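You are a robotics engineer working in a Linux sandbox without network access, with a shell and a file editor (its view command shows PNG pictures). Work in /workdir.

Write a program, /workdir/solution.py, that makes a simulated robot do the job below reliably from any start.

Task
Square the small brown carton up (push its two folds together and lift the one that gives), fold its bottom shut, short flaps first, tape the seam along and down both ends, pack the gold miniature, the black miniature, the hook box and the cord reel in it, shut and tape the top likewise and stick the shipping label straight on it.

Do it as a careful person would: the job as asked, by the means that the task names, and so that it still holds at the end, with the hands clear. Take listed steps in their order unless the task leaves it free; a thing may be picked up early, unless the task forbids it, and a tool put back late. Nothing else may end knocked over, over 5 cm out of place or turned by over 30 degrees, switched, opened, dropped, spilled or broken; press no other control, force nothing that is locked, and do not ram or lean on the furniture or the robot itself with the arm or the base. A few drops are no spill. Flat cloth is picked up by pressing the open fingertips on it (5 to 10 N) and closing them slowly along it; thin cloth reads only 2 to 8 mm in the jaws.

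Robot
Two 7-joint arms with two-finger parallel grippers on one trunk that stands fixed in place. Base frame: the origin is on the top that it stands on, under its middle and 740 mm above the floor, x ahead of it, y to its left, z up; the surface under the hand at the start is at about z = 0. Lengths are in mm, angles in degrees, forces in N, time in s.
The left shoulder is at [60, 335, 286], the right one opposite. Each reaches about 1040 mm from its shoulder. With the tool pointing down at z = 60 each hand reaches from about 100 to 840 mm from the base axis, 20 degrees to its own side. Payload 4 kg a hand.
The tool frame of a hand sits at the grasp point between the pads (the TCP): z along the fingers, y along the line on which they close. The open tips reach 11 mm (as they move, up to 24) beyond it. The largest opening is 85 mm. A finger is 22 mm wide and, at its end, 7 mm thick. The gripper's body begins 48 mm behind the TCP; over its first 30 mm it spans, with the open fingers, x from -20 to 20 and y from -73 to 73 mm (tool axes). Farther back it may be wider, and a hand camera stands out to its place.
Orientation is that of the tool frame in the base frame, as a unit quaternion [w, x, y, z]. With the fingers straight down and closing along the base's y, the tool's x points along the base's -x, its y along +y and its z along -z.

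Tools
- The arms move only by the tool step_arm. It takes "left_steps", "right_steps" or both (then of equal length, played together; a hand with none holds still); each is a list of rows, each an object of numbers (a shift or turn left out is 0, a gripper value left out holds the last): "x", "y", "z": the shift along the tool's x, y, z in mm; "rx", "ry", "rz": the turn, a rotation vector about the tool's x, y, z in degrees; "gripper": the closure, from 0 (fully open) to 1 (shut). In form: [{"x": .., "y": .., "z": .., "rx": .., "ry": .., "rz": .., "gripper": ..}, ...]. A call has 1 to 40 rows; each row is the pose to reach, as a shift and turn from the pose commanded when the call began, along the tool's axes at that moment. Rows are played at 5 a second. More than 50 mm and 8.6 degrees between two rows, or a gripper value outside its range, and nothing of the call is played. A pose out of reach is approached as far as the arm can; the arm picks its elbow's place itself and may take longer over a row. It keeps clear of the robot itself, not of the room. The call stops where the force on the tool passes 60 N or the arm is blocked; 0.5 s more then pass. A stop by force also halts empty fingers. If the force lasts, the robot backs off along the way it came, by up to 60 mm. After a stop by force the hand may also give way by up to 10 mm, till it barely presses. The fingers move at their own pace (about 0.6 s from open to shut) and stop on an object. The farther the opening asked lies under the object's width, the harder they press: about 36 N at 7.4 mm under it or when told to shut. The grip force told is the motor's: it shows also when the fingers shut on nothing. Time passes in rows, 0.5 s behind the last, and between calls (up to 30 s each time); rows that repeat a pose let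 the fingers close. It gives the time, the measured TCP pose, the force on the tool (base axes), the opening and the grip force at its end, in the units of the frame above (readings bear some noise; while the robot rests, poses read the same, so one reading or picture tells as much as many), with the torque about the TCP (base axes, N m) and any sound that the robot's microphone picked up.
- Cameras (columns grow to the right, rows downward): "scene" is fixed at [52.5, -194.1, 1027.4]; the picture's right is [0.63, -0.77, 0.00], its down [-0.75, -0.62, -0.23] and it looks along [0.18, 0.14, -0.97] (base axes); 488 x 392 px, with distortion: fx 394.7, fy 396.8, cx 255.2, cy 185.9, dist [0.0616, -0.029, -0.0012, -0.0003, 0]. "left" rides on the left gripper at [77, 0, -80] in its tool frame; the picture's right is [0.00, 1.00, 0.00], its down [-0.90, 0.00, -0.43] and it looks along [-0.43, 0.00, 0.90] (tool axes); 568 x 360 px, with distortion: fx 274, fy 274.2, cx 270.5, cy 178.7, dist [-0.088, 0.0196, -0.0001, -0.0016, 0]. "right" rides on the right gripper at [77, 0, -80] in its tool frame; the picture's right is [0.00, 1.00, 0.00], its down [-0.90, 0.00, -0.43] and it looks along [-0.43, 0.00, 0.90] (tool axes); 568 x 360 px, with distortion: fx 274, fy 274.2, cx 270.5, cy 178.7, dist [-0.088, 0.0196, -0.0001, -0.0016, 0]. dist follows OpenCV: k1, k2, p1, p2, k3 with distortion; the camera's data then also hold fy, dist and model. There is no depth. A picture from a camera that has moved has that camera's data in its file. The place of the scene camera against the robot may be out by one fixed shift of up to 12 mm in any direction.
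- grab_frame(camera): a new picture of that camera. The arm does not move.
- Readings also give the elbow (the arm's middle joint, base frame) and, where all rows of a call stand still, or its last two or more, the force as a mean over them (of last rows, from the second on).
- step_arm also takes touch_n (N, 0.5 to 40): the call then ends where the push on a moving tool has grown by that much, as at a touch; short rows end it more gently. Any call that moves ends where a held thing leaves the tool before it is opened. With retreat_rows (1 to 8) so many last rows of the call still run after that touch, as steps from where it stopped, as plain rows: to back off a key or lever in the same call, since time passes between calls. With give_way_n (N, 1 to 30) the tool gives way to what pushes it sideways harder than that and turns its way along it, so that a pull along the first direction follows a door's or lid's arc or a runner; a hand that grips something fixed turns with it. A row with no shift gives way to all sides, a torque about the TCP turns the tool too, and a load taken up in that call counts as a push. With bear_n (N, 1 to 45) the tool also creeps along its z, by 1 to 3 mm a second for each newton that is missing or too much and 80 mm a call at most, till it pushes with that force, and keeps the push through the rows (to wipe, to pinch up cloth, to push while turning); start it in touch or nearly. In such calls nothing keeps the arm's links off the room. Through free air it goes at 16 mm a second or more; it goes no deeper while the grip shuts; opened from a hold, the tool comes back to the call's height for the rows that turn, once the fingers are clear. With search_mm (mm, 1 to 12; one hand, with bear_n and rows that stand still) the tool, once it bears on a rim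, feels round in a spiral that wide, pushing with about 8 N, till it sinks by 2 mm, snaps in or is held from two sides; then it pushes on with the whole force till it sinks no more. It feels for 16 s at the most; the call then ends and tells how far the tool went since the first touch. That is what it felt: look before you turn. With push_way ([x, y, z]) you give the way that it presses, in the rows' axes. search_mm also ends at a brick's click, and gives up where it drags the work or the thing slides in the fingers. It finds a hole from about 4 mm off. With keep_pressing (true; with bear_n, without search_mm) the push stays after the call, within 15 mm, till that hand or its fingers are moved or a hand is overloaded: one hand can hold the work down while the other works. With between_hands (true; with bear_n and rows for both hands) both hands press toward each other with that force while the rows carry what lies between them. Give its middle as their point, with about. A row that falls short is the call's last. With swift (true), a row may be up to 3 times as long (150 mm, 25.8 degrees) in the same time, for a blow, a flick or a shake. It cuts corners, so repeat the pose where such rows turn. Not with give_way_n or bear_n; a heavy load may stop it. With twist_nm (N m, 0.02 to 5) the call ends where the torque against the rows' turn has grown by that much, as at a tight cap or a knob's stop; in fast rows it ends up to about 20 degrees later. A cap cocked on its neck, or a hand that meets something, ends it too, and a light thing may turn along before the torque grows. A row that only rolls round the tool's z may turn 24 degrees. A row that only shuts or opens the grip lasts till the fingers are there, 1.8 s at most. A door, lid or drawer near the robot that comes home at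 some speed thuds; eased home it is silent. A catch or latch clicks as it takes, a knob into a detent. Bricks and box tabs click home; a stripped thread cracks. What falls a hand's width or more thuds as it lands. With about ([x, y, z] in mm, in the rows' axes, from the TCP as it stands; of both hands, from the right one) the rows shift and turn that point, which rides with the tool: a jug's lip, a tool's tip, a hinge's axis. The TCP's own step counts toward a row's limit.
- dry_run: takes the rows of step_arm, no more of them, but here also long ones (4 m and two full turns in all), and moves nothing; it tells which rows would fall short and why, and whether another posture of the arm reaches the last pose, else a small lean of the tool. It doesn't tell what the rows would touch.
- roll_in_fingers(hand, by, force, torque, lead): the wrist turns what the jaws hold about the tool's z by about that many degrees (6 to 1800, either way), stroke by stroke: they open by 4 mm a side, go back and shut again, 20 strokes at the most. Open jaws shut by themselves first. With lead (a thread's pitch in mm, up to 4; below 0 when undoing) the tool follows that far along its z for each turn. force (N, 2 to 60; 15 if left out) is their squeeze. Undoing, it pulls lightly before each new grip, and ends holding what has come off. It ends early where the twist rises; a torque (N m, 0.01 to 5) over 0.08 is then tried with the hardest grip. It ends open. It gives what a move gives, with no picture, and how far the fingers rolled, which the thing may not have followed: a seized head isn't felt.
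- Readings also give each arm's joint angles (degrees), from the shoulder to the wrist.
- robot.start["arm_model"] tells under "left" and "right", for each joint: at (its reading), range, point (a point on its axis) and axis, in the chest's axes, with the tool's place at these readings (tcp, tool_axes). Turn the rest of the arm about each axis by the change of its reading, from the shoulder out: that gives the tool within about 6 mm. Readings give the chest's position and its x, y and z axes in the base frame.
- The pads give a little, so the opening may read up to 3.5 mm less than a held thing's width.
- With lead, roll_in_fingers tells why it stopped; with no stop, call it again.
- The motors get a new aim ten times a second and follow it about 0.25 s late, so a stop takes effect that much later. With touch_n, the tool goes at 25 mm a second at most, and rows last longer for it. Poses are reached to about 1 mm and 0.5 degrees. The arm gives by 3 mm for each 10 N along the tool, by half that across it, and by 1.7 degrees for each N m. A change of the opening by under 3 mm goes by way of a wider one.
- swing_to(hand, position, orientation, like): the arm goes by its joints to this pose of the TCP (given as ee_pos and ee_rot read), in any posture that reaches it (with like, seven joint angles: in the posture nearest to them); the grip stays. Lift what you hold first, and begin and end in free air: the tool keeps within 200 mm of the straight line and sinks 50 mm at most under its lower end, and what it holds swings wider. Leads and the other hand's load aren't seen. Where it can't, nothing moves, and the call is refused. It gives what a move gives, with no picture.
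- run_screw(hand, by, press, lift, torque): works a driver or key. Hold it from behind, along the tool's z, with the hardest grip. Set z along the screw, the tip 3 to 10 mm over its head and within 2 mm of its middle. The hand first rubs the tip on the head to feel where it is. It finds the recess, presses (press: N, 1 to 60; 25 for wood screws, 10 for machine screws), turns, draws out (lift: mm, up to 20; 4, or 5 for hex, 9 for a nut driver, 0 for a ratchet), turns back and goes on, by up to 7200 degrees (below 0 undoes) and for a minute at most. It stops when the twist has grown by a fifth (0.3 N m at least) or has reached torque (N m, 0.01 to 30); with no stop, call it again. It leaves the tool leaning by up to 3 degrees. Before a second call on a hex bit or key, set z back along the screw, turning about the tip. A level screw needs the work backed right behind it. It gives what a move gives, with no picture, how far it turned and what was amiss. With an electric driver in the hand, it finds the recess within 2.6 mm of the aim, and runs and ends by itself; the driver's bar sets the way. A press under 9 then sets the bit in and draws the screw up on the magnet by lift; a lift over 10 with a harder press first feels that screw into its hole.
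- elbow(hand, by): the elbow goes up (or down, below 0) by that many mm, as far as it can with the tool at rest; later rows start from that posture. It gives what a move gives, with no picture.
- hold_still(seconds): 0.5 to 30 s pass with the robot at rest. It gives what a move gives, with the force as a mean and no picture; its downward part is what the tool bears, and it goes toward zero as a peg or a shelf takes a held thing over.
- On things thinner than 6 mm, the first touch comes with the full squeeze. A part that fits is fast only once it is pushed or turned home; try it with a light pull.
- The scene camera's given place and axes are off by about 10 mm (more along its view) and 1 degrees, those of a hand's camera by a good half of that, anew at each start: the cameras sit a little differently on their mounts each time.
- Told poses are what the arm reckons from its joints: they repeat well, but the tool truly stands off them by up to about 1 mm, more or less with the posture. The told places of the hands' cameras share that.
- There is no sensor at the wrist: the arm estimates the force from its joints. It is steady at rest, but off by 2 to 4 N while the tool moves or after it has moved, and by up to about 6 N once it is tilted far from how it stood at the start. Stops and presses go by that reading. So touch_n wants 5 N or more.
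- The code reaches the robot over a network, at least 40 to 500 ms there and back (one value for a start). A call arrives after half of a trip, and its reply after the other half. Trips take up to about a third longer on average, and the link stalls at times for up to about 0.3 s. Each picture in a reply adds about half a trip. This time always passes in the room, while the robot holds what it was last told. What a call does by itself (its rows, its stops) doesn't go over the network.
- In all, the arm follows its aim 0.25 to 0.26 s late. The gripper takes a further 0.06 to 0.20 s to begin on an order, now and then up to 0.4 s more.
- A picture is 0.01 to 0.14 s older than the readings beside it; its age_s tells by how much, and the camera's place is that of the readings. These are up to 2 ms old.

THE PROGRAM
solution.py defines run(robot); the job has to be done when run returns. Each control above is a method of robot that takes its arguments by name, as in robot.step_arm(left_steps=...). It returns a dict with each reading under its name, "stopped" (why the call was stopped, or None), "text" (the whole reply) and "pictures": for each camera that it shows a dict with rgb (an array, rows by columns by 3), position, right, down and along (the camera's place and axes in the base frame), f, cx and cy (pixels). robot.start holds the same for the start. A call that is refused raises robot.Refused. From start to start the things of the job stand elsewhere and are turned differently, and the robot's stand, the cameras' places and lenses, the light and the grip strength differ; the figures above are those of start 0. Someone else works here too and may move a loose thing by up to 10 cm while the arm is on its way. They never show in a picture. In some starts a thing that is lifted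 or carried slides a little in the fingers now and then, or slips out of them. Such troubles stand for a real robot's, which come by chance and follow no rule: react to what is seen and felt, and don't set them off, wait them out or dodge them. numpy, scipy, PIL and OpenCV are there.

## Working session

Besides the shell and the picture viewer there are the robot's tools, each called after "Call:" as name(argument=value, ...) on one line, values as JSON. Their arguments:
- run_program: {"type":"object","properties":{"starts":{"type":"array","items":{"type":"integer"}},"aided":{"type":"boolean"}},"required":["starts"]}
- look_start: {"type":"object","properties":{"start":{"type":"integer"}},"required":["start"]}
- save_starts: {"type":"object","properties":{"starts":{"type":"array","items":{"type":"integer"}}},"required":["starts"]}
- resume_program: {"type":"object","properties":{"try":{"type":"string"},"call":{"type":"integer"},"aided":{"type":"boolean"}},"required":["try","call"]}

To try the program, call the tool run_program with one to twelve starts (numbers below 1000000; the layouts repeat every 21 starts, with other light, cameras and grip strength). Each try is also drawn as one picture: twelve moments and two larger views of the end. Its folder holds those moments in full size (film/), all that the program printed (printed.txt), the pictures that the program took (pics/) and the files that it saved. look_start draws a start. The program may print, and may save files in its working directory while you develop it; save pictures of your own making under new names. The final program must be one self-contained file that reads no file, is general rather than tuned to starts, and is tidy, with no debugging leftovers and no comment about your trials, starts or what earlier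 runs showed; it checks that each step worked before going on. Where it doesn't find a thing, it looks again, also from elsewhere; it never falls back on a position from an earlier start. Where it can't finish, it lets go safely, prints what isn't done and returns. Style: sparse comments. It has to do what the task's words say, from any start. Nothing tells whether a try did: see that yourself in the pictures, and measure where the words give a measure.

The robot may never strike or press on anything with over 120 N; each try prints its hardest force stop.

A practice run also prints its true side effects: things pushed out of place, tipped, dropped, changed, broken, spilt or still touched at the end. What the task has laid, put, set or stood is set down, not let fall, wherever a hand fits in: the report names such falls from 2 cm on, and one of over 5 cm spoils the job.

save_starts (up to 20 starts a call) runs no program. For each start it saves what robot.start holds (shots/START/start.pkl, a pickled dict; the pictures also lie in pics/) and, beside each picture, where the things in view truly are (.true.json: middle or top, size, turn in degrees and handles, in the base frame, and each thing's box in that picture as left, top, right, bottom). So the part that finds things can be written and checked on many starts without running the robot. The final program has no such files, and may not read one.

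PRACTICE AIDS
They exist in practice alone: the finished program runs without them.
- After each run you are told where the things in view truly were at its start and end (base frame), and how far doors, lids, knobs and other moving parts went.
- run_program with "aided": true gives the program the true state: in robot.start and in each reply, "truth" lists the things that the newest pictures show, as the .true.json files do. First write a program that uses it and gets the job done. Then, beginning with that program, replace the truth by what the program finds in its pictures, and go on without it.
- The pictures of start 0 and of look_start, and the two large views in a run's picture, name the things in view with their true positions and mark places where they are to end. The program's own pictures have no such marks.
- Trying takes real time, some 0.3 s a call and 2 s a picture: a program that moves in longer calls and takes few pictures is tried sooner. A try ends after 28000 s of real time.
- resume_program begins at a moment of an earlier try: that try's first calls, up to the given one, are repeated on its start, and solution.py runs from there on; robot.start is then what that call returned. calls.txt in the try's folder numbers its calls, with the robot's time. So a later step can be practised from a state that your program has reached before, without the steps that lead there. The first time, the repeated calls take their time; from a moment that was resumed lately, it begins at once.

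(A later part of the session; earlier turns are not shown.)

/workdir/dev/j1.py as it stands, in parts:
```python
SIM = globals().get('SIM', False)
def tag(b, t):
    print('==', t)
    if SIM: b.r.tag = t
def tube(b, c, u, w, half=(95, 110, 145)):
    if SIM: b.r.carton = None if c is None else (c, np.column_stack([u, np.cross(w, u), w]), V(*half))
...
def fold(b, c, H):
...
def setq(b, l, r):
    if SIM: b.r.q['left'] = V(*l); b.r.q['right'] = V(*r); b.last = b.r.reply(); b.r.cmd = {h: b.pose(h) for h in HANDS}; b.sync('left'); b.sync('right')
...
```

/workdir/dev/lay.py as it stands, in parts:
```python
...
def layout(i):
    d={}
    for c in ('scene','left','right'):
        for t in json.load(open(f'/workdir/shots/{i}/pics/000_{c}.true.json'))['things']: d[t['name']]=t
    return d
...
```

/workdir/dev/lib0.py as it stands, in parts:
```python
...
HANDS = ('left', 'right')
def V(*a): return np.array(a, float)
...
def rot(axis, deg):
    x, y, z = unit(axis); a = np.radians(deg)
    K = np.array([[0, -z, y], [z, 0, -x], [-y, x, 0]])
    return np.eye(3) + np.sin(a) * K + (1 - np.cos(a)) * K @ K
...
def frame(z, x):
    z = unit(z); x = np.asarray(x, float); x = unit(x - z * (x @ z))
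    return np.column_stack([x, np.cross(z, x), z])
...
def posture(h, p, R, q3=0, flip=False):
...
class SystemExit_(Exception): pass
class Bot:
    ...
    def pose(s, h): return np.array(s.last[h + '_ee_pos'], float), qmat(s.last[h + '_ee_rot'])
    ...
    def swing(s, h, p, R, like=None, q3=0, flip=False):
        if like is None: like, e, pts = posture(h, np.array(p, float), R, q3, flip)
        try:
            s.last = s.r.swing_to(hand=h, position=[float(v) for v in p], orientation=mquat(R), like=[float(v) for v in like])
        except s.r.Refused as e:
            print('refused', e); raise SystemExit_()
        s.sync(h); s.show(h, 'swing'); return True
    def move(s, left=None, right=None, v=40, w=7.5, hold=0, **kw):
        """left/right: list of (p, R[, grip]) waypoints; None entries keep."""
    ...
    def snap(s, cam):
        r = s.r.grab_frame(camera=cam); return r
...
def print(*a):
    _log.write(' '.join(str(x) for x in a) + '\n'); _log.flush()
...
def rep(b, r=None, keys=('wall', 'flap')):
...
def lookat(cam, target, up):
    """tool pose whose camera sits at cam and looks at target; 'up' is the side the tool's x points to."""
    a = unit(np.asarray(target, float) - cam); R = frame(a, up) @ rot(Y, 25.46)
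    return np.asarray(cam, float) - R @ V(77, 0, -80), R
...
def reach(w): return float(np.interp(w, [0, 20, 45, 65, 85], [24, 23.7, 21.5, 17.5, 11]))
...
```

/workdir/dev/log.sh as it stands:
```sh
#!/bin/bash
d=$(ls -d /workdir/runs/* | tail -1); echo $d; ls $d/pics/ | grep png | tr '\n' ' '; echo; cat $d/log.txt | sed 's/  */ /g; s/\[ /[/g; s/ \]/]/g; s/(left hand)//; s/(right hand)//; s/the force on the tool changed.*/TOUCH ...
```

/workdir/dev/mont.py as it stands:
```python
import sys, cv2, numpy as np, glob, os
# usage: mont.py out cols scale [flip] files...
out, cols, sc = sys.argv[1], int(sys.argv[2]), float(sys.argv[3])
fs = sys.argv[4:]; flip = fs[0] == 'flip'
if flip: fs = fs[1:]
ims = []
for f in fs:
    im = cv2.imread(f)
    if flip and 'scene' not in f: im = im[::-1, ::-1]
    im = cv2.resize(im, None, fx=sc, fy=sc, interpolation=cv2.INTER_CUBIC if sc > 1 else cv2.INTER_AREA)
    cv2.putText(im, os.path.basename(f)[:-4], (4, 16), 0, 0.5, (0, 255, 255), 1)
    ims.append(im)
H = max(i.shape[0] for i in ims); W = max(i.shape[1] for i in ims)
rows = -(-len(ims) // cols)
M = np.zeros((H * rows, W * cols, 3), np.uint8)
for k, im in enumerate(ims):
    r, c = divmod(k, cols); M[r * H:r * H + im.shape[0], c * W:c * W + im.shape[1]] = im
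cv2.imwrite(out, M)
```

Call:
resume_program(try="033_start8", call=114, aided=true)

```text
start 8: the program ran to its end; ended at 347 s after 22 calls; force stops 0; side effects: none; picture: runs/034_start8/film.png
truly, at the start (base frame, mm): gold miniature middle [143.0, 219.0, 51.0], turned 89.0 degrees; small brown carton inside top [70.0, -71.0, 99.0], turned -90.0 degrees; black miniature middle [208.0, 217.0, 51.0], turned 89.0 degrees; hook box middle [356.0, 213.0, 24.0], turned 89.0 degrees; cord reel middle [277.0, 215.0, 30.0], turned 89.0 degrees; shipping label middle [339.0, -346.0, 75.0], turned -90.0 degrees; carton leaflet middle [540.0, -166.0, 133.0], turned -90.0 degrees; label feeder middle [365.0, -346.0, 38.0], turned -90.0 degrees; small brown carton front top flap middle [214.0, -71.0, 2.0], turned to 0.0 degrees (shut 90.0, open 0.0); small brown carton left top flap middle [210.0, -56.0, 9.0], turned to 0.0 degrees (shut 90.0, open 0.0); small brown carton back top flap middle [214.0, -261.0, 12.0], turned to 0.0 degrees (shut 90.0, open 0.0); order board middle [253.0, 216.0, 6.0], turned 89.0 degrees; blue team shirt middle [654.0, 221.0, 31.0], its own corners (two of the hem, then the upper outer ends) [[686.0, 232.0, 9.0], [660.0, 239.0, 1.0], [596.0, 307.0, 1.0], [681.0, 121.0, 2.0]], the middle of its top edge [610.0, 204.0, 2.0], 21% lying open; small brown carton left wall middle [115.0, -56.0, 9.0], turned to 2.0 degrees (shut 90.0, open 0.0); small brown carton back wall middle [115.0, -261.0, 12.0], turned to 178.0 degrees (shut 90.0, open 0.0)
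truly, at the end (base frame, mm): small brown carton middle [173.0, -101.0, 52.0], turned 90.0 degrees; gold miniature middle [143.0, 219.0, 51.0], turned 89.0 degrees; small brown carton inside top [270.0, -102.0, 8.0], turned 90.0 degrees; black miniature middle [208.0, 217.0, 51.0], turned 89.0 degrees; hook box middle [356.0, 213.0, 24.0], turned 89.0 degrees; cord reel middle [277.0, 215.0, 30.0], turned 89.0 degrees; shipping label middle [339.0, -346.0, 75.0], turned -90.0 degrees; small brown carton right top flap middle [271.0, 11.0, 147.0], turned to 0.5 degrees (shut 90.0, open 0.0); small brown carton back top flap middle [366.0, -99.0, 151.0], turned to 1.4 degrees (shut 90.0, open 0.0); small brown carton front top flap middle [174.0, -101.0, 151.0], turned to 0.8 degrees (shut 90.0, open 0.0); small brown carton right wall middle [271.0, 12.0, 52.0], turned to 88.9 degrees (shut 90.0, open 0.0); small brown carton left top flap middle [270.0, -212.0, 147.0], turned to 0.1 degrees (shut 90.0, open 0.0); label feeder middle [365.0, -346.0, 38.0], turned -90.0 degrees; small brown carton back wall middle [367.0, -99.0, 52.0], turned to 91.1 degrees (shut 90.0, open 0.0); small brown carton right bottom flap middle [272.0, -36.0, 6.0], turned to 89.8 degrees (shut 90.0, open 0.0); small brown carton left wall middle [270.0, -212.0, 52.0], turned to 88.9 degrees (shut 90.0, open 0.0)
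truly, parts that move: small brown carton front top flap turns from 90 (shut) to 0 (open) degrees: 0 at the start, 0 to 0.8 on the way, 0.8 at the end; small brown carton left top flap turns from 90 (shut) to 0 (open) degrees: 0 at the start, 0 to 0.1 on the way, 0.1 at the end; small brown carton back top flap turns from 90 (shut) to 0 (open) degrees: 0 at the start, 0 to 2.2 on the way, 1.4 at the end; small brown carton left wall turns from 90 (shut) to 0 (open) degrees: 2 at the start, 2 to 88.9 on the way, 88.9 at the end; small brown carton back wall turns from 90 (shut) to 0 (open) degrees: 178 at the start, 91.1 to 178 on the way, 91.1 at the end; small brown carton back bottom flap turns from 90 (shut) to 0 (open) degrees: 90.2 at the start, 90.1 to 90.2 on the way, 90.1 at the end; small brown carton right bottom flap turns from 90 (shut) to 0 (open) degrees: 90 at the start, 89.8 to 90 on the way, 89.8 at the end; small brown carton right wall turns from 90 (shut) to 0 (open) degrees: 88.9 at the start, 88.9 to 88.9 on the way, 88.9 at the end
```

```bash
cd /workdir; bash dev/log.sh 130 | tail -32; d=$(ls -d runs/* | tail -1)/pics; python3 dev/mont.py a.png 2 1.2 $(ls $d/*.png | tail -2)
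```

```text
 312.1 swing l p [249. 77.1 239.] d [0. 0. 0.] F [1.6 -1. 1.5] w 85.1 q [26 9 1 119 -32 64 -100] 
 315.1 swing r p [237.7 -233. 231.7] d [0. 0. 0.] F [-1.1 -1.9 1.9] w 55.9 q [-53 40 -4 140 -40 76 -2] 
 316.3 move l p [248.2 77.9 238.4] d [-0.4 0.5 -0.4] F [-1.7 -0.8 2.2] w 0.0 q [26 9 1 119 -32 64 -100] 
 316.3 move r p [236.8 -233.3 231.4] d [-0.5 -0.3 -0.1] F [-0.1 -3.2 1.7] w 84.7 q [-54 40 -4 140 -40 76 -2] 
 317.9 move l p [248. 77.6 127.9] d [-0.6 0.2 -0.9] F [-0.9 -1.2 2.7] w 0.0 q [24 23 -1 128 -42 45 -83] 
 317.9 move r p [237.2 -233.1 121.3] d [-0.1 -0.1 -0.2] F [-0.8 -2. 2.2] w 84.7 q [-53 63 -3 137 -44 62 12] 
 319.2 move l p [247.1 54.9 128.8] d [-1.1 0.5 0.] F [-0.6 0.6 3.1] w 0.0 q [27 24 -2 127 -43 44 -87] 
 319.2 move r p [237.2 -210.3 121.7] d [-0.5 -0.3 0.2] F [0.1 -0.6 2.] w 84.7 q [-52 64 -6 140 -48 58 15] 
 T bB=90 bT=2 bW=91 body [337.0, -85.0, 147.0] yaw 89.0 tilt 90 fB=90 in [240.0, -83.0, 191.0] 89.0 lB=90 lW=89 rB=90
 320.6 move l p [247. 51.5 129.1] d [-1.1 3.1 0.3] F [-1.2 8.5 3.7] w 0.0 q [28 24 -2 126 -43 44 -88] 
 320.6 move r p [238.7 -207.2 120.8] d [0.8 -3.2 -0.7] F [0.1 -11.2 3.3] w 85.5 q [-52 64 -6 141 -50 57 16] 
 T bB=90 bT=2 bW=91 body [337.0, -84.0, 146.0] yaw 89.0 tilt 90 fB=90 in [240.0, -83.0, 191.0] 89.0 lB=90 lW=89 rB=90
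 323.0 move l p [246.6 51.6 198.] d [-1.5 3.2 -1.3] F [-1.8 4.8 0.3] w 0.0 q [29 15 0 121 -36 56 -99] 
 323.0 move r p [238.7 -205.4 188.1] d [0.8 -3.4 -1.4] F [-0.3 -9.5 2.2] w 85.5 q [-54 63 -7 140 -45 68 11] 
 T bB=90 bW=91 body [337.0, -84.0, 215.0] yaw 89.0 tilt 90 fB=90 in [240.0, -83.0, 260.0] 89.0 lB=90 lW=89 rB=90
 329.8 move l p [276.2 33.2 173.4] d [0.3 3.7 -0.9] F [0.1 7.3 1.7] w 0.0 q [29 21 0 118 -38 53 -98] 
 329.8 move r p [269.6 -223.9 149.7] d [-0.4 -2.9 -0.8] F [-1.2 -9.5 -0.3] w 85.5 q [-18 73 33 131 -51 104 -144] 
 T bB=90 bW=91 body [174.0, -100.0, 121.0] yaw 89.0 tilt 89 fB=90 lB=90 lW=89 rB=90
 T bB=90 bW=91 body [174.0, -100.0, 121.0] yaw 89.0 tilt 89 fB=90 in [272.0, -101.0, 78.0] 89.0 lB=90 lW=89 rB=90 rW=89
 332.2 move l p [275.1 32.8 110.5] d [-0.8 3.3 -1.3] F [0.7 4.2 3.6] w 0.0 q [28 29 -3 122 -44 43 -88] 
 332.2 move r p [270.4 -228.3 94.3] d [0.4 -3.3 -0.7] F [-1.9 -7.7 1.] w 85.1 q [-4 60 48 141 -61 90 -150] 
 T bB=90 bW=91 body [174.0, -101.0, 59.0] yaw 90.0 tilt 90 fB=90 lB=90 lW=89 rB=90 rW=89
 333.8 move l p [275.6 32.7 102.7] d [-0.3 3.2 -0.1] F [-0.4 5.5 5.2] w 0.0 q [27 30 -3 122 -45 42 -87] 
 333.8 move r p [269.8 -228.3 86.8] d [-0.2 -3.3 0.8] F [-0.8 -8.7 5.] w 85.5 q [-5 62 47 141 -62 89 -149] 
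 T bB=90 bW=91 body [174.0, -101.0, 52.0] yaw 89.0 tilt 90 fB=90 lB=90 lW=89 rB=90 rW=89
 335.4 move l p [275.3 49. 103.2] d [-0.6 0.5 -0.6] F [-0.6 -2. 2.1] w 0.0 q [25 30 -3 124 -45 42 -84] 
 335.4 move r p [270.2 -244.4 87.] d [0.2 -0.4 0.] F [0. -1.8 1.3] w 84.7 q [-7 62 48 139 -60 90 -149] 
 T bB=90 bW=91 body [173.0, -101.0, 52.0] yaw 90.0 tilt 90 fB=90 lB=90 lW=89 rB=90 rW=89
 337.3 move l p [275.7 49. 273.5] d [-0.2 0.5 -0.3] F [-1.9 -0.8 1.3] w 0.0 q [28 10 1 110 -32 69 -107] 
 337.3 move r p [289.2 -283.8 157.2] d [-0.8 0.2 0.2] F [-0.9 -1.6 1.1] w 84.7 q [-6 50 55 132 -49 97 -162] 
 346.8 swing r p [300.2 -379.5 300.5] d [0. 0. 0.] F [-1.5 1.6 -0.1] w 84.7 q [-9 -8 2 115 0 73 11] 
 T bW=91 body [173.0, -101.0, 52.0] yaw 90.0 tilt 90 in [270.0, -102.0, 8.0] 90.0 lW=89 rB=90 rW=89
```

View /workdir/a.png

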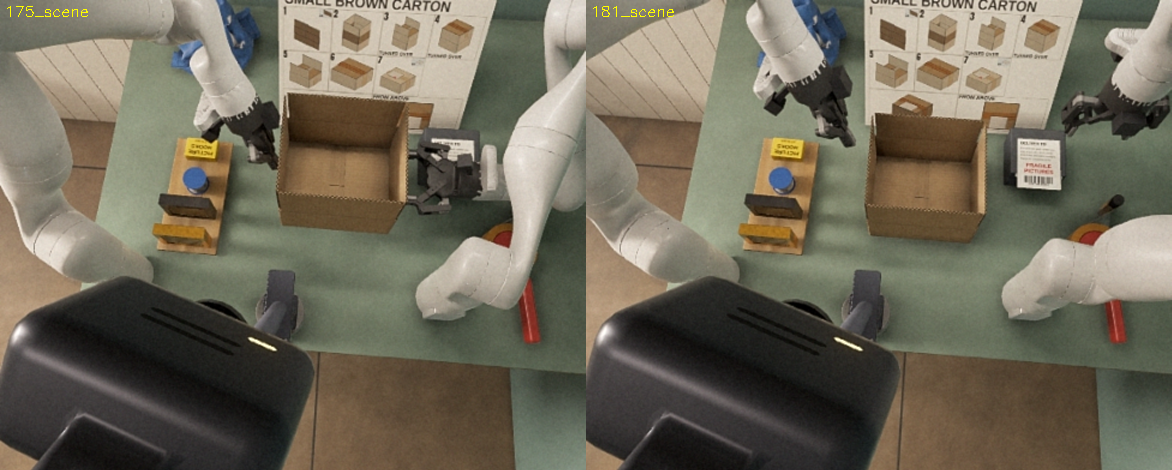

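```bash
cd /workdir; tail -1 runs/034_start8/calls.txt; python3 - <<'EOF'
import sys; sys.path.insert(0,'dev')
from lay import layout
L=layout(8)
for n in ('gold miniature','black miniature','hook box','cord reel','shipping label','label feeder'): print({k:v for k,v in L[n].items() if k!='box'})
EOF
cat >> dev/j1.py <<'EOF'
def pack(b, c, T):
    tube(b, None, X, Z)
    plan = (('gold miniature', 24, 80, V(19.5, -45, 8), Y), ('black miniature', 24, 80, V(-19.5, -45, 8), Y), ('hook box', 45, 26, V(0, 55, 8), -Y), ('cord reel', 52, 37, V(0, 55, 34), -Y))
    for name, w, h, at, cam in plan:
        tag(b, name); t = T[name]; d = rot(Z, t['yaw']) @ X
        R = min((frame(-Z, s * d) for s in (1, -1)), key=lambda R: abs(posture('left', V(*t['centre'][:2], 200), R)[0][6] - (-100 if h == 80 else 0)))
        zg = h - 8 if h == 80 else reach(w) + 3
        p = V(*t['centre'][:2], 11 + zg); g = lambda w: 1 - w / 85
        b.swing('left', p + 170 * Z, R)
        b.move(left=[(p + 100 * Z, R, g(w + 22)), (p + 30 * Z, R), (p, R)], v=25, hold=1)
        b.move(left=(None, None, g(w - 5)), hold=3); print(b.last['left_grip_force'])
        top = V(0, 0, 225 + zg)
        b.move(left=[(p + 15 * Z, R), (p * V(1, 1, 0) + top, R)], v=35)
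        R = frame(-Z, cam); q = c + at + zg * Z; e = c + at * V(1, 1, 0) + top
        b.swing('left', e, R)
        b.move(left=q_(q + 12 * Z, R), v=25)
        b.move(left=(q - 0.5 * Z, R), v=4, hold=2)
        b.move(left=(None, None, g(w + 7)), hold=2)
        b.move(left=[(q + 40 * Z, R), (c + at * V(0.5, 1, 0) + 240 * Z, R)], v=25)
        if not SIM: r = b.snap('left'); rep(b, r); print([(t['name'], t['centre'], t['yaw'], t.get('tilt')) for t in r['truth'] if t['name'] == name])
def q_(*a): return a
EOF
cat dev/lib0.py dev/j1.py > solution.py; cat >> solution.py <<EOF
def job(robot, b):
    setq(b, [28,10,1,110,-32,69,-107], [-9,-8,2,115,0,73,11])
    T = {'gold miniature': dict(centre=[143,219], yaw=89), 'black miniature': dict(centre=[208,217], yaw=89), 'hook box': dict(centre=[356,213], yaw=89), 'cord reel': dict(centre=[277,215], yaw=89)}
    b.move(left=(None, None, 0), hold=2)
    b.swing('left', *lookat(V(300, 200, 420), V(270, 200, 0), X)); b.snap('left')
    b.swing('right', *lookat(V(330, -340, 300), V(330, -340, 0), X)); b.snap('right')
    b.swing('right', *lookat(V(300, -520, 170), V(320, -340, 70), -Y-Z)); b.snap('right')
    b.swing('right', V(300, -380, 300), frame(-Z, X))
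    pack(b, V(270.3, -100, 0), T)
EOF
python3 dev/sim.py solution.py 8 | cut -c1-150
```

```text
136 346.9 s grab_frame
{'name': 'gold miniature', 'centre': [143.0, 219.0, 51.0], 'size': [105.0, 24.0, 80.0], 'yaw': 89.0, 'tilt': 0, 'foot_top_z': [11.0, 91.0]}
{'name': 'black miniature', 'centre': [208.0, 217.0, 51.0], 'size': [105.0, 24.0, 80.0], 'yaw': 89.0, 'tilt': 0, 'foot_top_z': [11.0, 91.0]}
{'name': 'hook box', 'centre': [356.0, 213.0, 24.0], 'size': [70.0, 45.0, 26.0], 'yaw': 89.0, 'tilt': 0, 'foot_top_z': [11.0, 37.0]}
{'name': 'cord reel', 'centre': [277.0, 215.0, 30.0], 'size': [52.0, 52.0, 37.0], 'yaw': 89.0, 'tilt': 0, 'foot_top_z': [11.0, 48.0]}
{'name': 'shipping label', 'centre': [339.0, -346.0, 75.0], 'size': [91.0, 114.0, 0.0], 'yaw': -90.0, 'tilt': 0, 'foot_top_z': [75.0, 76.0]}
{'name': 'label feeder', 'centre': [365.0, -346.0, 38.0], 'size': [120.0, 118.0, 75.0], 'yaw': -90.0, 'tilt': 0, 'foot_top_z': [0.0, 75.0]}
   1.3   l[28,10,1,110,-32,69,-107]
   4.9  swing l[56,-21,0,124,19,66,-63]
   8.4  swing r[-6,-18,0,150,-7,22,12] r.q4=12
  11.6  swing r[-50,25,0,124,-31,60,-20] r.q4=12
  14.5  swing r[-12,-8,0,115,0,73,12]
  19.4 gold miniature swing l[53,-21,0,133,0,69,-142]
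  21.9 gold miniature  l[53,10,0,158,0,12,-142] l.finger/gold miniature=9 l.self=9 l.q4=4 l.knuckle/black miniature=12
  23.4 gold miniature  l[53,10,0,158,0,12,-142] l.finger/gold miniature=-4 l.self=10 l.q4=4
  25.5 gold miniature  l[53,-24,0,126,0,78,-142] l.finger/gold miniature=-4 l.self=9 l.q4=6
  29.5 gold miniature swing l[64,31,0,67,0,83,-154]
  32.0 gold miniature  l[64,42,0,87,0,51,-154]
  33.9 gold miniature  l[64,43,0,87,0,50,-154]
  35.2 gold miniature  l[64,43,0,87,0,50,-154]
  37.3 gold miniature  l[65,32,0,75,0,73,-155]
  41.0 black miniature swing l[37,-14,0,128,0,65,-126]
  43.5 black miniature  l[37,14,0,150,0,16,-126] l.finger/black miniature=9 l.finger/cord reel=19 l.q4=12 l.knuckle/gold miniature=12
  45.0 black miniature  l[37,14,0,150,0,16,-126] l.finger/black miniature=-4 l.q4=12
  47.1 black miniature  l[37,-16,0,122,0,75,-126] l.finger/black miniature=-4 l.q4=13
  50.6 black miniature swing l[68,29,0,70,0,81,-158]
  53.1 black miniature  l[68,40,0,90,0,49,-158]
  55.0 black miniature  l[68,42,0,91,0,48,-158]
  56.3 black miniature  l[68,42,0,91,0,48,-158]
  58.4 black miniature  l[67,31,0,77,0,72,-157]
  70.7 hook box swing l[21,9,0,117,0,54,70]
  73.2 hook box  l[21,32,0,130,0,18,70] l.finger/hook box=9 l.finger/cord reel=10 l.finger/order board=7 l.knuckle/cord reel=6
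  74.7 hook box  l[21,32,0,130,0,18,70] l.finger/hook box=-4 l.knuckle/cord reel=11 l.finger/order board=2
  76.8 hook box  l[21,5,0,112,0,62,70] l.finger/hook box=-4 l.finger/order board=17
  79.9 hook box swing l[61,20,0,94,0,67,29]
  82.4 hook box  l[61,38,0,109,0,33,29]
  84.3 hook box  l[61,39,0,109,0,31,30]
  85.6 hook box  l[61,39,0,109,0,31,30]
  88.1 hook box  l[61,20,0,95,0,65,29]
  90.8 cord reel swing l[28,0,0,128,0,52,63]
  93.3 cord reel  l[28,29,0,143,0,8,64] l.finger/black miniature=11 l.finger/hook box=10 l.finger/cord reel=9 l.finger/order board=8 l.q4=19 l.knuckle
  94.8 cord reel  l[28,29,0,143,0,8,64] l.knuckle/black miniature=-8 l.knuckle/hook box=18 l.finger/cord reel=-4 l.finger/order board=1 l.q4=19
  96.9 cord reel  l[28,-4,0,122,0,62,63] l.knuckle/black miniature=5 l.finger/cord reel=-4 l.finger/order board=16 l.q4=19
  99.5 cord reel swing l[61,20,0,94,0,67,29]
 101.8 cord reel  l[61,35,0,108,0,37,29]
 103.7 cord reel  l[61,37,0,109,0,35,29]
 105.0 cord reel  l[61,37,0,109,0,35,29]
 107.3 cord reel  l[61,20,0,95,0,65,29]
```

```bash
cd /workdir; python3 - <<'EOF'
s=open('dev/j1.py').read()
s=s[:s.index('def pack(')]
s+='''PARK = {'left': (V(300, 470, 300), frame(-Z, X)), 'right': (V(300, -400, 300), frame(-Z, X))}
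def pack(b, c, T):
    tube(b, None, X, Z)
    plan = (('gold miniature', 24, 80, V(19.5, -45, 8), Y), ('black miniature', 24, 80, V(-19.5, -45, 8), Y), ('hook box', 45, 26, V(0, 55, 8), -Y), ('cord reel', 52, 37, V(0, 55, 34), -Y))
    for name, w, ht, at, cam in plan:
        tag(b, name); t = T[name]; d = rot(Z, t['yaw']) @ X
        zg = ht - 8 if ht == 80 else reach(w) + 3
        p = V(*t['centre'][:2], 11 + zg); g = lambda w: 1 - w / 85
        h, o = HANDS if np.linalg.norm(p[:2] - (60, 335)) > 255 else HANDS[::-1]
        if np.linalg.norm(b.pose(o)[0] - PARK[o][0]) > 20: b.swing(o, *PARK[o])
        R = frame(-Z, d * np.sign(d @ (p - V(60, 335, 0)))); mv = lambda x, **k: b.move(**{h: x}, **k)
        b.swing(h, p + 170 * Z, R)
        mv([(p + 100 * Z, R, g(w + 22)), (p + 30 * Z, R), (p, R)], v=25, hold=1)
        mv((None, None, g(w - 5)), hold=3); print(b.last[h + '_grip_force'])
        if SIM: b.r.obs.pop(name)
        top = V(0, 0, 225 + zg)
        mv([(p + 15 * Z, R), (p * V(1, 1, 0) + top, R)], v=35)
        R = frame(-Z, cam); q = c + at + zg * Z; e = c + at * V(1, 1, 0) + top
        b.swing(h, e, R)
        mv((q + 12 * Z, R), v=25)
        mv((q - 0.5 * Z, R), v=4, hold=2)
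        mv((None, None, g(w + 7)), hold=2)
        mv([(q + 40 * Z, R), (c + at * V(0.5, 1, 0) + 250 * Z, R)], v=25)
        if not SIM: r = b.snap(h); rep(b, r); print([(t['name'], t['centre'], t['yaw'], t.get('tilt')) for t in r['truth'] if t['name'] == name])
'''
open('dev/j1.py','w').write(s)
EOF
cat dev/lib0.py dev/j1.py > solution.py; cat >> solution.py <<EOF
def job(robot, b):
    setq(b, [28,10,1,110,-32,69,-107], [-9,-8,2,115,0,73,11])
    T = {'gold miniature': dict(centre=[143,219], yaw=89), 'black miniature': dict(centre=[208,217], yaw=89), 'hook box': dict(centre=[356,213], yaw=89), 'cord reel': dict(centre=[277,215], yaw=89)}
    if SIM: T = b.r.L
    b.move(left=(None, None, 0), hold=2)
    b.swing('left', *lookat(V(300, 200, 420), V(270, 200, 0), X)); b.snap('left')
    b.swing('right', *lookat(V(400, -340, 300), V(350, -340, 0), X)); b.snap('right')
    b.swing('right', *lookat(V(300, -520, 170), V(320, -340, 70), -Y-Z)); b.snap('right')
    pack(b, V(270.3, -100, 0), T)
EOF
python3 dev/sim.py solution.py $(seq 0 19) | sed 's/[a-z ]*:[lr].finger\/[a-z ]*=-\?[0-9]*//g'
```

```text
0 136 gold miniature:r.knuckle/black miniature=12 hook box:r.knuckle/cord reel=6
1 133s gold miniature:l.wrist/cabinet=-16 hook box:l.knuckle/cord reel=5
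2 154 hook box:r.knuckle/cord reel=5
3 123 gold miniature:l.knuckle/black miniature=12 hook box:r.knuckle/cord reel=6
4 120 gold miniature:l.knuckle/black miniature=12 hook box:l.knuckle/cord reel=6
5 123 hook box:r.knuckle/cord reel=6
6 144 hook box:r.knuckle/cord reel=6
7 138 gold miniature:l.knuckle/black miniature=12 hook box:r.knuckle/cord reel=5
8 147s gold miniature:r.knuckle/leaflet=9 gold miniature:r.knuckle/black miniature=12 hook box:l.knuckle/cord reel=6
9 128 gold miniature:l.wrist/cabinet=10 hook box:l.knuckle/cord reel=6
10 137 gold miniature:l.knuckle/black miniature=12 hook box:r.camera/mast=-11 hook box:r.knuckle/cord reel=6
11 114 hook box:l.knuckle/cord reel=6
12 125s gold miniature:r.knuckle/leaflet=-19 gold miniature:r.camera/leaflet=-34 gold miniature:r.body/leaflet=-19 gold miniature:r.knuckle/black miniature=12 hook box:l.knuckle/cord reel=6
13 133 hook box:l.knuckle/cord reel=6
14 142 hook box:r.knuckle/cord reel=5
15 127 gold miniature:l.knuckle/black miniature=12 hook box:r.knuckle/cord reel=6
16 120 gold miniature:l.knuckle/black miniature=11 hook box:l.knuckle/cord reel=6
17 144 gold miniature:l.knuckle/black miniature=12 hook box:r.knuckle/cord reel=5
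18 132 hook box:l.knuckle/cord reel=6
19 158 hook box:r.knuckle/cord reel=5
```

```bash
cd /workdir; sed -i 's/b.swing(h, p + 170 \* Z, R)/b.swing(h, V(*p[:2], 320), R)/; s/(V(300, -400, 300), frame/(V(300, -400, 330), frame/' dev/j1.py; python3 - <<'EOF'
s=open('solution.py').read()
open('solution.py','w').write(open('dev/lib0.py').read()+open('dev/j1.py').read()+s[s.index('def job('):])
EOF
python3 dev/sim.py solution.py 8 12
```

```text
8 150s gold miniature:r.knuckle/leaflet=6 gold miniature:r.finger/gold miniature=-4 gold miniature:r.knuckle/black miniature=12 black miniature:r.finger/black miniature=-4 hook box:l.finger/hook box=-4 hook box:l.finger/cord reel=10 hook box:l.finger/order board=2 hook box:l.knuckle/cord reel=6 cord reel:r.finger/cord reel=-4 cord reel:r.finger/order board=1
12 128s gold miniature:r.finger/leaflet=-26 gold miniature:r.knuckle/leaflet=-21 gold miniature:r.wrist/cabinet=-8 gold miniature:r.finger/gold miniature=-4 gold miniature:r.knuckle/black miniature=12 black miniature:l.finger/black miniature=-4 hook box:l.finger/hook box=-4 hook box:l.finger/cord reel=10 hook box:l.finger/order board=2 hook box:l.knuckle/cord reel=6 cord reel:l.finger/cord reel=-4 cord reel:l.finger/order board=1
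```

Call:
resume_program(try="034_start8", call=136, aided=true)

```text
start 8: the program ran to its end; ended at 454 s after 36 calls; force stops 1, the hardest at 67 N; side effects: parcel right top is still touched; picture: runs/035_start8/film.png
truly, at the start (base frame, mm): gold miniature middle [143.0, 219.0, 51.0], turned 89.0 degrees; small brown carton inside top [70.0, -71.0, 99.0], turned -90.0 degrees; black miniature middle [208.0, 217.0, 51.0], turned 89.0 degrees; hook box middle [356.0, 213.0, 24.0], turned 89.0 degrees; cord reel middle [277.0, 215.0, 30.0], turned 89.0 degrees; shipping label middle [339.0, -346.0, 75.0], turned -90.0 degrees; carton leaflet middle [540.0, -166.0, 133.0], turned -90.0 degrees; label feeder middle [365.0, -346.0, 38.0], turned -90.0 degrees; small brown carton front top flap middle [214.0, -71.0, 2.0], turned to 0.0 degrees (shut 90.0, open 0.0); small brown carton left top flap middle [210.0, -56.0, 9.0], turned to 0.0 degrees (shut 90.0, open 0.0); small brown carton back top flap middle [214.0, -261.0, 12.0], turned to 0.0 degrees (shut 90.0, open 0.0); order board middle [253.0, 216.0, 6.0], turned 89.0 degrees; blue team shirt middle [654.0, 221.0, 31.0], its own corners (two of the hem, then the upper outer ends) [[686.0, 232.0, 9.0], [660.0, 239.0, 1.0], [596.0, 307.0, 1.0], [681.0, 121.0, 2.0]], the middle of its top edge [610.0, 204.0, 2.0], 21% lying open; small brown carton left wall middle [115.0, -56.0, 9.0], turned to 2.0 degrees (shut 90.0, open 0.0); small brown carton back wall middle [115.0, -261.0, 12.0], turned to 178.0 degrees (shut 90.0, open 0.0)
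truly, at the end (base frame, mm): small brown carton middle [165.0, -156.0, 52.0], turned 89.0 degrees; gold miniature middle [282.0, -198.0, 47.0], turned -91.0 degrees; small brown carton inside top [262.0, -159.0, 8.0], turned 89.0 degrees; black miniature middle [243.0, -198.0, 47.0], turned -91.0 degrees; hook box middle [359.0, 174.0, 24.0], turned 89.0 degrees; cord reel middle [277.0, 215.0, 30.0], turned 89.0 degrees; shipping label middle [339.0, -346.0, 75.0], turned -90.0 degrees; small brown carton right wall middle [265.0, -45.0, 52.0], turned to 88.9 degrees (shut 90.0, open 0.0); small brown carton right top flap middle [265.0, -49.0, 147.0], turned to 4.9 degrees (shut 90.0, open 0.0); small brown carton right bottom flap middle [264.0, -93.0, 5.0], turned to 89.8 degrees (shut 90.0, open 0.0); small brown carton back wall middle [359.0, -158.0, 52.0], turned to 91.1 degrees (shut 90.0, open 0.0); small brown carton back top flap middle [357.0, -158.0, 151.0], turned to 1.4 degrees (shut 90.0, open 0.0); small brown carton back bottom flap middle [310.0, -156.0, 2.0], turned to 90.0 degrees (shut 90.0, open 0.0); small brown carton front bottom flap middle [213.0, -157.0, 2.0], turned to 90.0 degrees (shut 90.0, open 0.0); small brown carton front top flap middle [166.0, -156.0, 151.0], turned to 1.0 degrees (shut 90.0, open 0.0); small brown carton left bottom flap middle [259.0, -221.0, 5.0], turned to 89.8 degrees (shut 90.0, open 0.0)
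truly, parts that move: small brown carton front top flap turns from 90 (shut) to 0 (open) degrees: 0 at the start, 0 to 1 on the way, 1 at the end; small brown carton left top flap turns from 90 (shut) to 0 (open) degrees: 0 at the start, 0 to 0.1 on the way, 0.1 at the end; small brown carton back top flap turns from 90 (shut) to 0 (open) degrees: 0 at the start, 0 to 2.2 on the way, 1.4 at the end; small brown carton left wall turns from 90 (shut) to 0 (open) degrees: 2 at the start, 2 to 88.9 on the way, 88.9 at the end; small brown carton back wall turns from 90 (shut) to 0 (open) degrees: 178 at the start, 91.1 to 178 on the way, 91.1 at the end; small brown carton left bottom flap turns from 90 (shut) to 0 (open) degrees: 90 at the start, 89.8 to 90 on the way, 89.8 at the end; small brown carton front bottom flap turns from 90 (shut) to 0 (open) degrees: 90.2 at the start, 90 to 90.2 on the way, 90 at the end; small brown carton back bottom flap turns from 90 (shut) to 0 (open) degrees: 90.2 at the start, 90 to 90.2 on the way, 90 at the end
```

```bash
cd /workdir; bash dev/log.sh 100 | grep -v swing | grep -v '^ T'; d=$(ls -d runs/* | tail -1)/pics; python3 dev/mont.py a.png 3 1.0 $(ls $d/*.png | tail -7)
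```

```text
/workdir/runs/035_start8
183_scene.png 186_left.png 188_right.png 190_right.png 203_right.png 214_right.png 223_scene.png 
 348.0 move l p [274.8 48.8 273.4] d [0. 0. 0.] F [-1.5 -1.2 2.9] w 85.1 q [27 10 0 110 -32 69 -107]
== gold miniature
 374.0 move r p [143.7 219.4 83.1] d [0.7 0.4 0.1] F [-0.1 1.6 0.5] w 45.9 q [88 46 12 81 -11 54 -16
 375.8 move r p [143.7 219.4 83.2] d [0.7 0.4 0.2] F [-0.5 0.4 -0.1] w 24.1 q [88 46 12 81 -10 54 -1
13.6
 377.9 move r p [143. 218.3 297.9] d [0. -0.7 0.9] F [0.7 0.5 -0.6] w 24.1 q [88 35 14 60 -8 86 -167
 392.0 move r p [289.6 -146. 91.7] d [-0.2 -1. -0.3] F [0.5 0.5 -0.7] w 24.1 q [39 21 0 132 0 28 52]
 393.8 move r p [289.8 -146.1 79.8] d [0. -1.1 0.3] F [-0.9 0.7 -0.9] w 24.1 q [39 22 0 132 0 25 52]
 395.3 move r p [289.8 -146.1 79.8] d [0. -1.1 0.3] F [-1. 0.8 -0.1] w 31.4 q [39 22 0 132 0 25 52] 
 397.5 move r p [279.8 -146.2 250.] d [-0.2 -1.2 0.] F [-0.6 -0.1 -0.1] w 31.4 q [38 1 -1 117 0 62 5
[('gold miniature', [290.0, -145.0, 47.0], -90.0, 0)]
== black miniature
 412.1 move r p [207.3 216.3 83.5] d [-0.7 -0.7 0.5] F [1. 1.4 0.1] w 46.2 q [77 47 4 78 -4 56 -163]
 413.9 move r p [206.9 216.4 83.4] d [-1.1 -0.6 0.4] F [0.9 1.1 0.6] w 24.1 q [77 47 4 78 -4 56 -163
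13.1
 415.9 move r p [208.3 216.7 297.] d [0.3 -0.3 0.] F [-1.1 0.5 -1.7] w 24.1 q [77 37 6 56 -4 88 -163
 429.5 move r p [250.6 -145.5 92.3] d [-0.2 -0.5 0.3] F [0.4 0.8 -1.1] w 24.1 q [44 18 0 137 0 25 46
 431.3 move r p [251.4 -145.5 79.6] d [0.6 -0.5 0.1] F [0. -0.1 -1.6] w 24.1 q [44 20 0 137 0 22 46]
 432.7 move r p [251.3 -145.6 79.6] d [0.5 -0.6 0.1] F [0.1 0.2 -0.3] w 31.4 q [44 20 0 137 0 22 46]
 435.0 move r p [260.4 -145.5 250.3] d [-0.2 -0.5 0.3] F [-0.7 0.1 0.3] w 31.4 q [42 -1 -1 119 0 62 
[('black miniature', [251.0, -146.0, 47.0], -90.0, 0)]
== hook box
 444.8 move l p [355.3 213.9 35.7] d [-0.7 0.9 0.2] F [-0.2 -0.3 3.3] w 67.3 q [20 32 -1 130 1 18 68
 446.4 move l p [355.4 213.8 35.7] d [-0.6 0.8 0.2] F [-0.6 -0.7 3.5] w 45.1 q [20 32 -1 130 2 18 68
13.1
 448.4 move l p [355.1 213.5 250.2] d [-0.9 0.5 0.7] F [0. -1.9 -1.1] w 45.1 q [18 5 -4 112 0 63 69]
 453.4 move l p [283.5 -30.7 93.7] d [0. 0. 0.] F [0.4 2.3 6.3] w 40.0 q [55 31 -4 109 2 38 30] in r
ABORT
```

View /workdir/a.png

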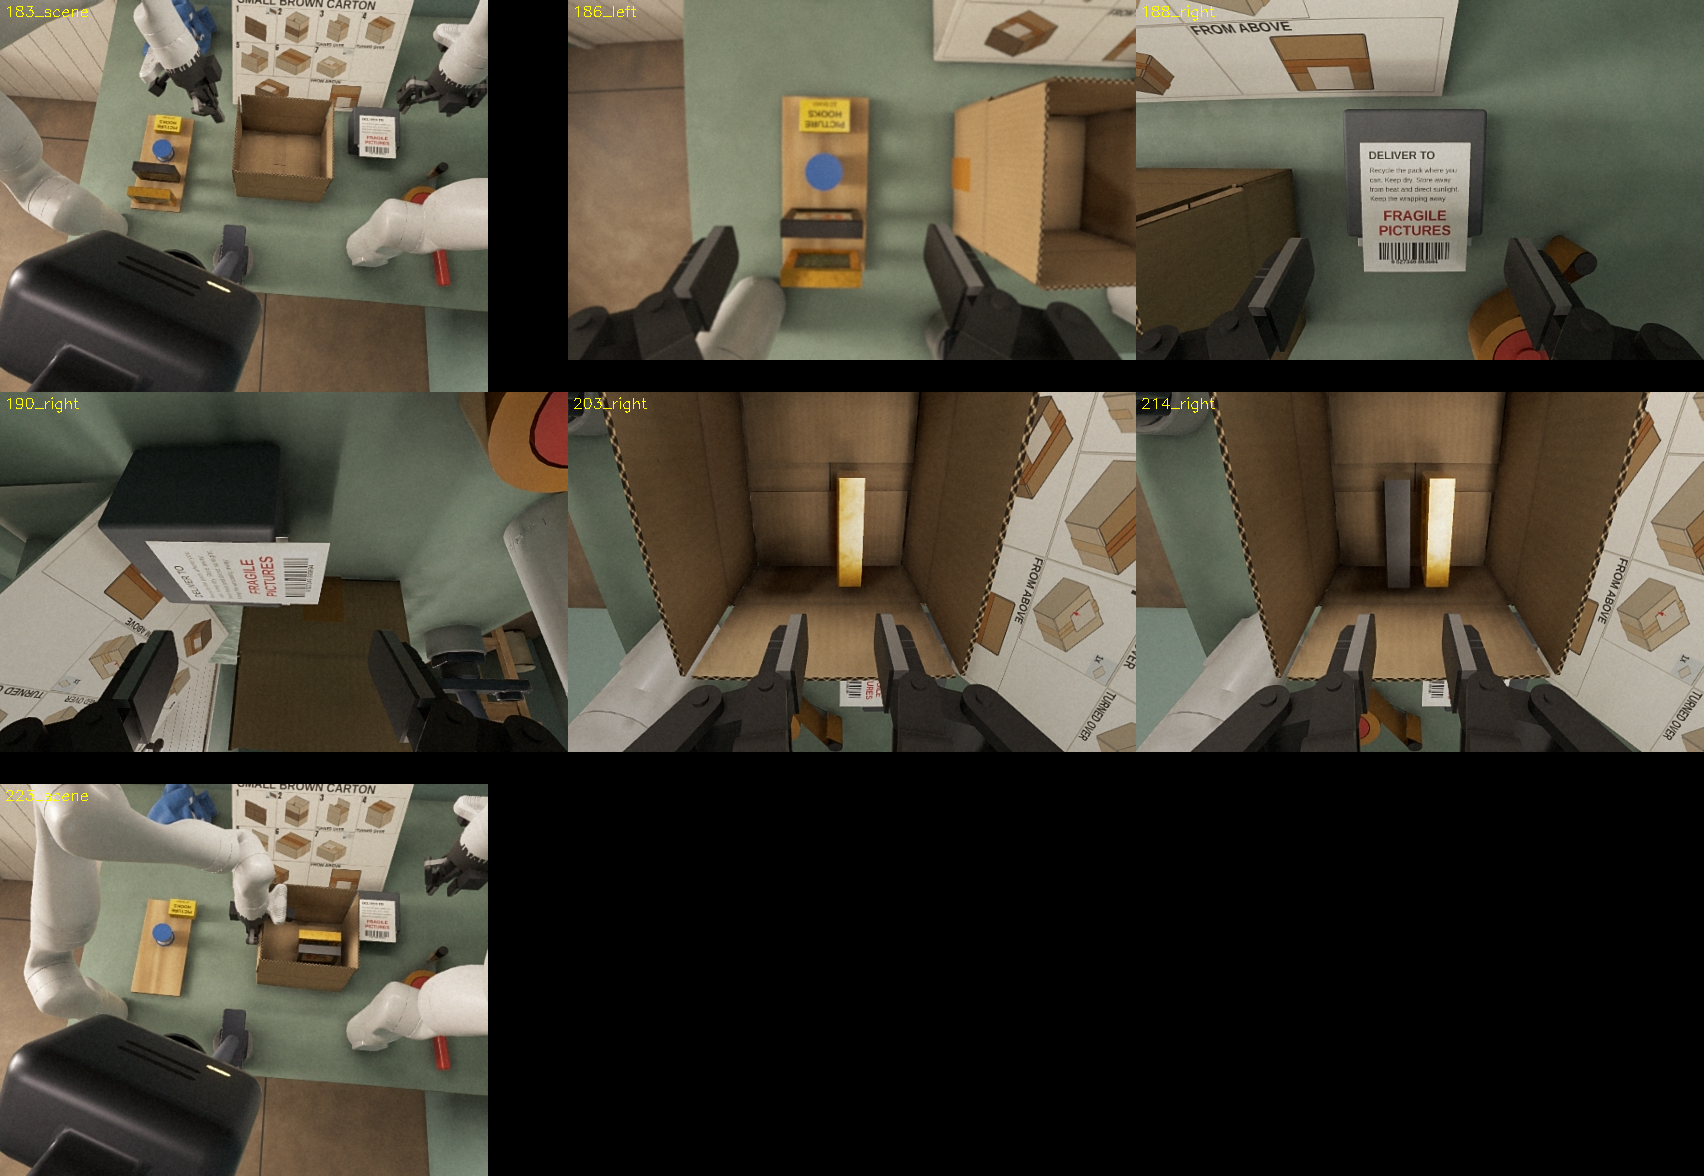

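```bash
cd /workdir; tail -8 runs/035_start8/log.txt | cut -c1-260; tail -12 runs/035_start8/calls.txt; cat runs/035_start8/printed.txt | tail
```

```text
 441.4 swing l p [356.4 212.5 319.8] d [0. 0. 0.] F [-0.7  0.   1.6] w 85.1 q [ 19   2  -3 102   0  76  70]  
 444.8 move l p [355.3 213.9  35.7] d [-0.7  0.9  0.2] F [-0.2 -0.3  3.3] w 67.3 q [ 20  32  -1 130   1  18  68]  
 446.4 move l p [355.4 213.8  35.7] d [-0.6  0.8  0.2] F [-0.6 -0.7  3.5] w 45.1 q [ 20  32  -1 130   2  18  68]  
13.1
 448.4 move l p [355.1 213.5 250.2] d [-0.9  0.5  0.7] F [ 0.  -1.9 -1.1] w 45.1 q [ 18   5  -4 112   0  63  69]  
 450.6 swing l p [324.5  38.8 252. ] d [0. 0. 0.] F [0.6 0.4 1.8] w 40.0 q [ 46  15  -1 100   0  66  42] (left hand): the held thing left the tool; the commanded pose  
 453.4 move l p [283.5 -30.7  93.7] d [0. 0. 0.] F [0.4 2.3 6.3] w 40.0 q [ 55  31  -4 109   2  38  30] in row 10 (left hand): the force on the tool passed its limit  
ABORT
161 431.3 s step_arm
162 432.7 s step_arm
163 435.0 s step_arm
164 435.0 s grab_frame
165 438.5 s swing_to
166 441.4 s swing_to
167 444.8 s step_arm
168 446.4 s step_arm
169 448.4 s step_arm
170 450.6 s swing_to
171 453.4 s step_arm
172 453.4 s grab_frame
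```

```bash
cd /workdir; python3 - <<'EOF'
s=open('dev/j1.py').read()
s=s.replace("def pack(b, c, T):","def pack(b, c, T, first=0):").replace("in plan:","in plan[first:]:").replace("g(w - 5)","g(w - 8)")
s=s.replace("        b.swing(h, e, R)\n","        b.swing(h, e, R)\n        if b.last['stopped']: b.snap('scene'); raise SystemExit_()\n")
s+='''
def topfold(b, c, H=101):
    fold(b, c, H)
'''
open('dev/j1.py','w').write(s)
EOF
cat dev/lib0.py dev/j1.py > solution.py; cat >> solution.py <<EOF
def job(robot, b):
    setq(b, [46,15,-1,100,0,66,42], [-9,-8,2,115,0,73,11])
    T = {'hook box': dict(centre=[359,174], yaw=89), 'cord reel': dict(centre=[277,215], yaw=89)}
    c = V(270.3, -100, 0)
    pack(b, c, T, 2)
    b.swing('right', V(270, -250, 330), frame(-Z, -Y))
    b.swing('left', *lookat(V(300, -100, 450), V(270, -100, 0), X)); b.snap('left')
    b.swing('left', V(270, 100, 330), frame(-Z, Y))
    b.move(left=(None, None, 1), right=(None, None, 1), hold=2)
    tube(b, c + 50 * Z, X, Z, (98, 114, 50))
    fold(b, c, 104)
EOF
python3 dev/sim.py solution.py 8 | sed -n '/shorts/,$p' | cut -c1-170
```

```text
  73.5 shorts swing l[23,0,0,126,-42,48,-86]
  77.4 shorts swing r[-23,0,0,126,-32,72,-52]
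  79.1 shorts  l[23,11,-2,134,-58,35,-66] r[-22,10,-1,135,-38,55,-41]
  84.4 shorts  l[29,25,-14,130,-82,19,-52] r[-12,20,-12,143,-61,34,-34] r.q4=19
  86.7 shorts  l[35,6,-1,122,-44,39,-94]
  90.4 shorts swing l[70,19,0,96,11,62,-75]
  91.7 shorts  l[71,24,1,103,12,50,-78]
  95.8 shorts  l[72,33,2,104,13,41,-81] arms knuckle/knuckle=14
  97.5 shorts  r[-18,2,-2,121,-34,71,-59]
 101.1 longs swing r[15,40,0,70,-10,107,-15] r.camera/leaflet=-5
 102.6 longs  r[16,43,0,78,-10,96,-13] r.camera/leaflet=-20
 104.9 longs  r[17,39,-1,87,-10,90,-14] r.camera/leaflet=-13
 107.2 longs  r[17,38,-1,93,-10,85,-14] r.camera/leaflet=15
 110.3 longs  r[18,40,-1,98,-11,79,-13]
 111.4 longs  r[18,40,-1,98,-11,78,-13]
 113.5 longs  l[71,20,0,94,11,63,-76]
 116.2 longs  l[97,23,0,113,55,33,-96]
 118.5 longs  l[92,23,1,114,56,29,-92]
 120.8 longs  l[89,25,4,116,60,24,-94]
 123.9 longs  l[93,30,13,118,72,15,-106]
 128.0 longs  l[94,32,24,121,101,5,-131] arms finger/finger=18
 129.7 longs  r[9,33,2,83,-5,102,-7]
```

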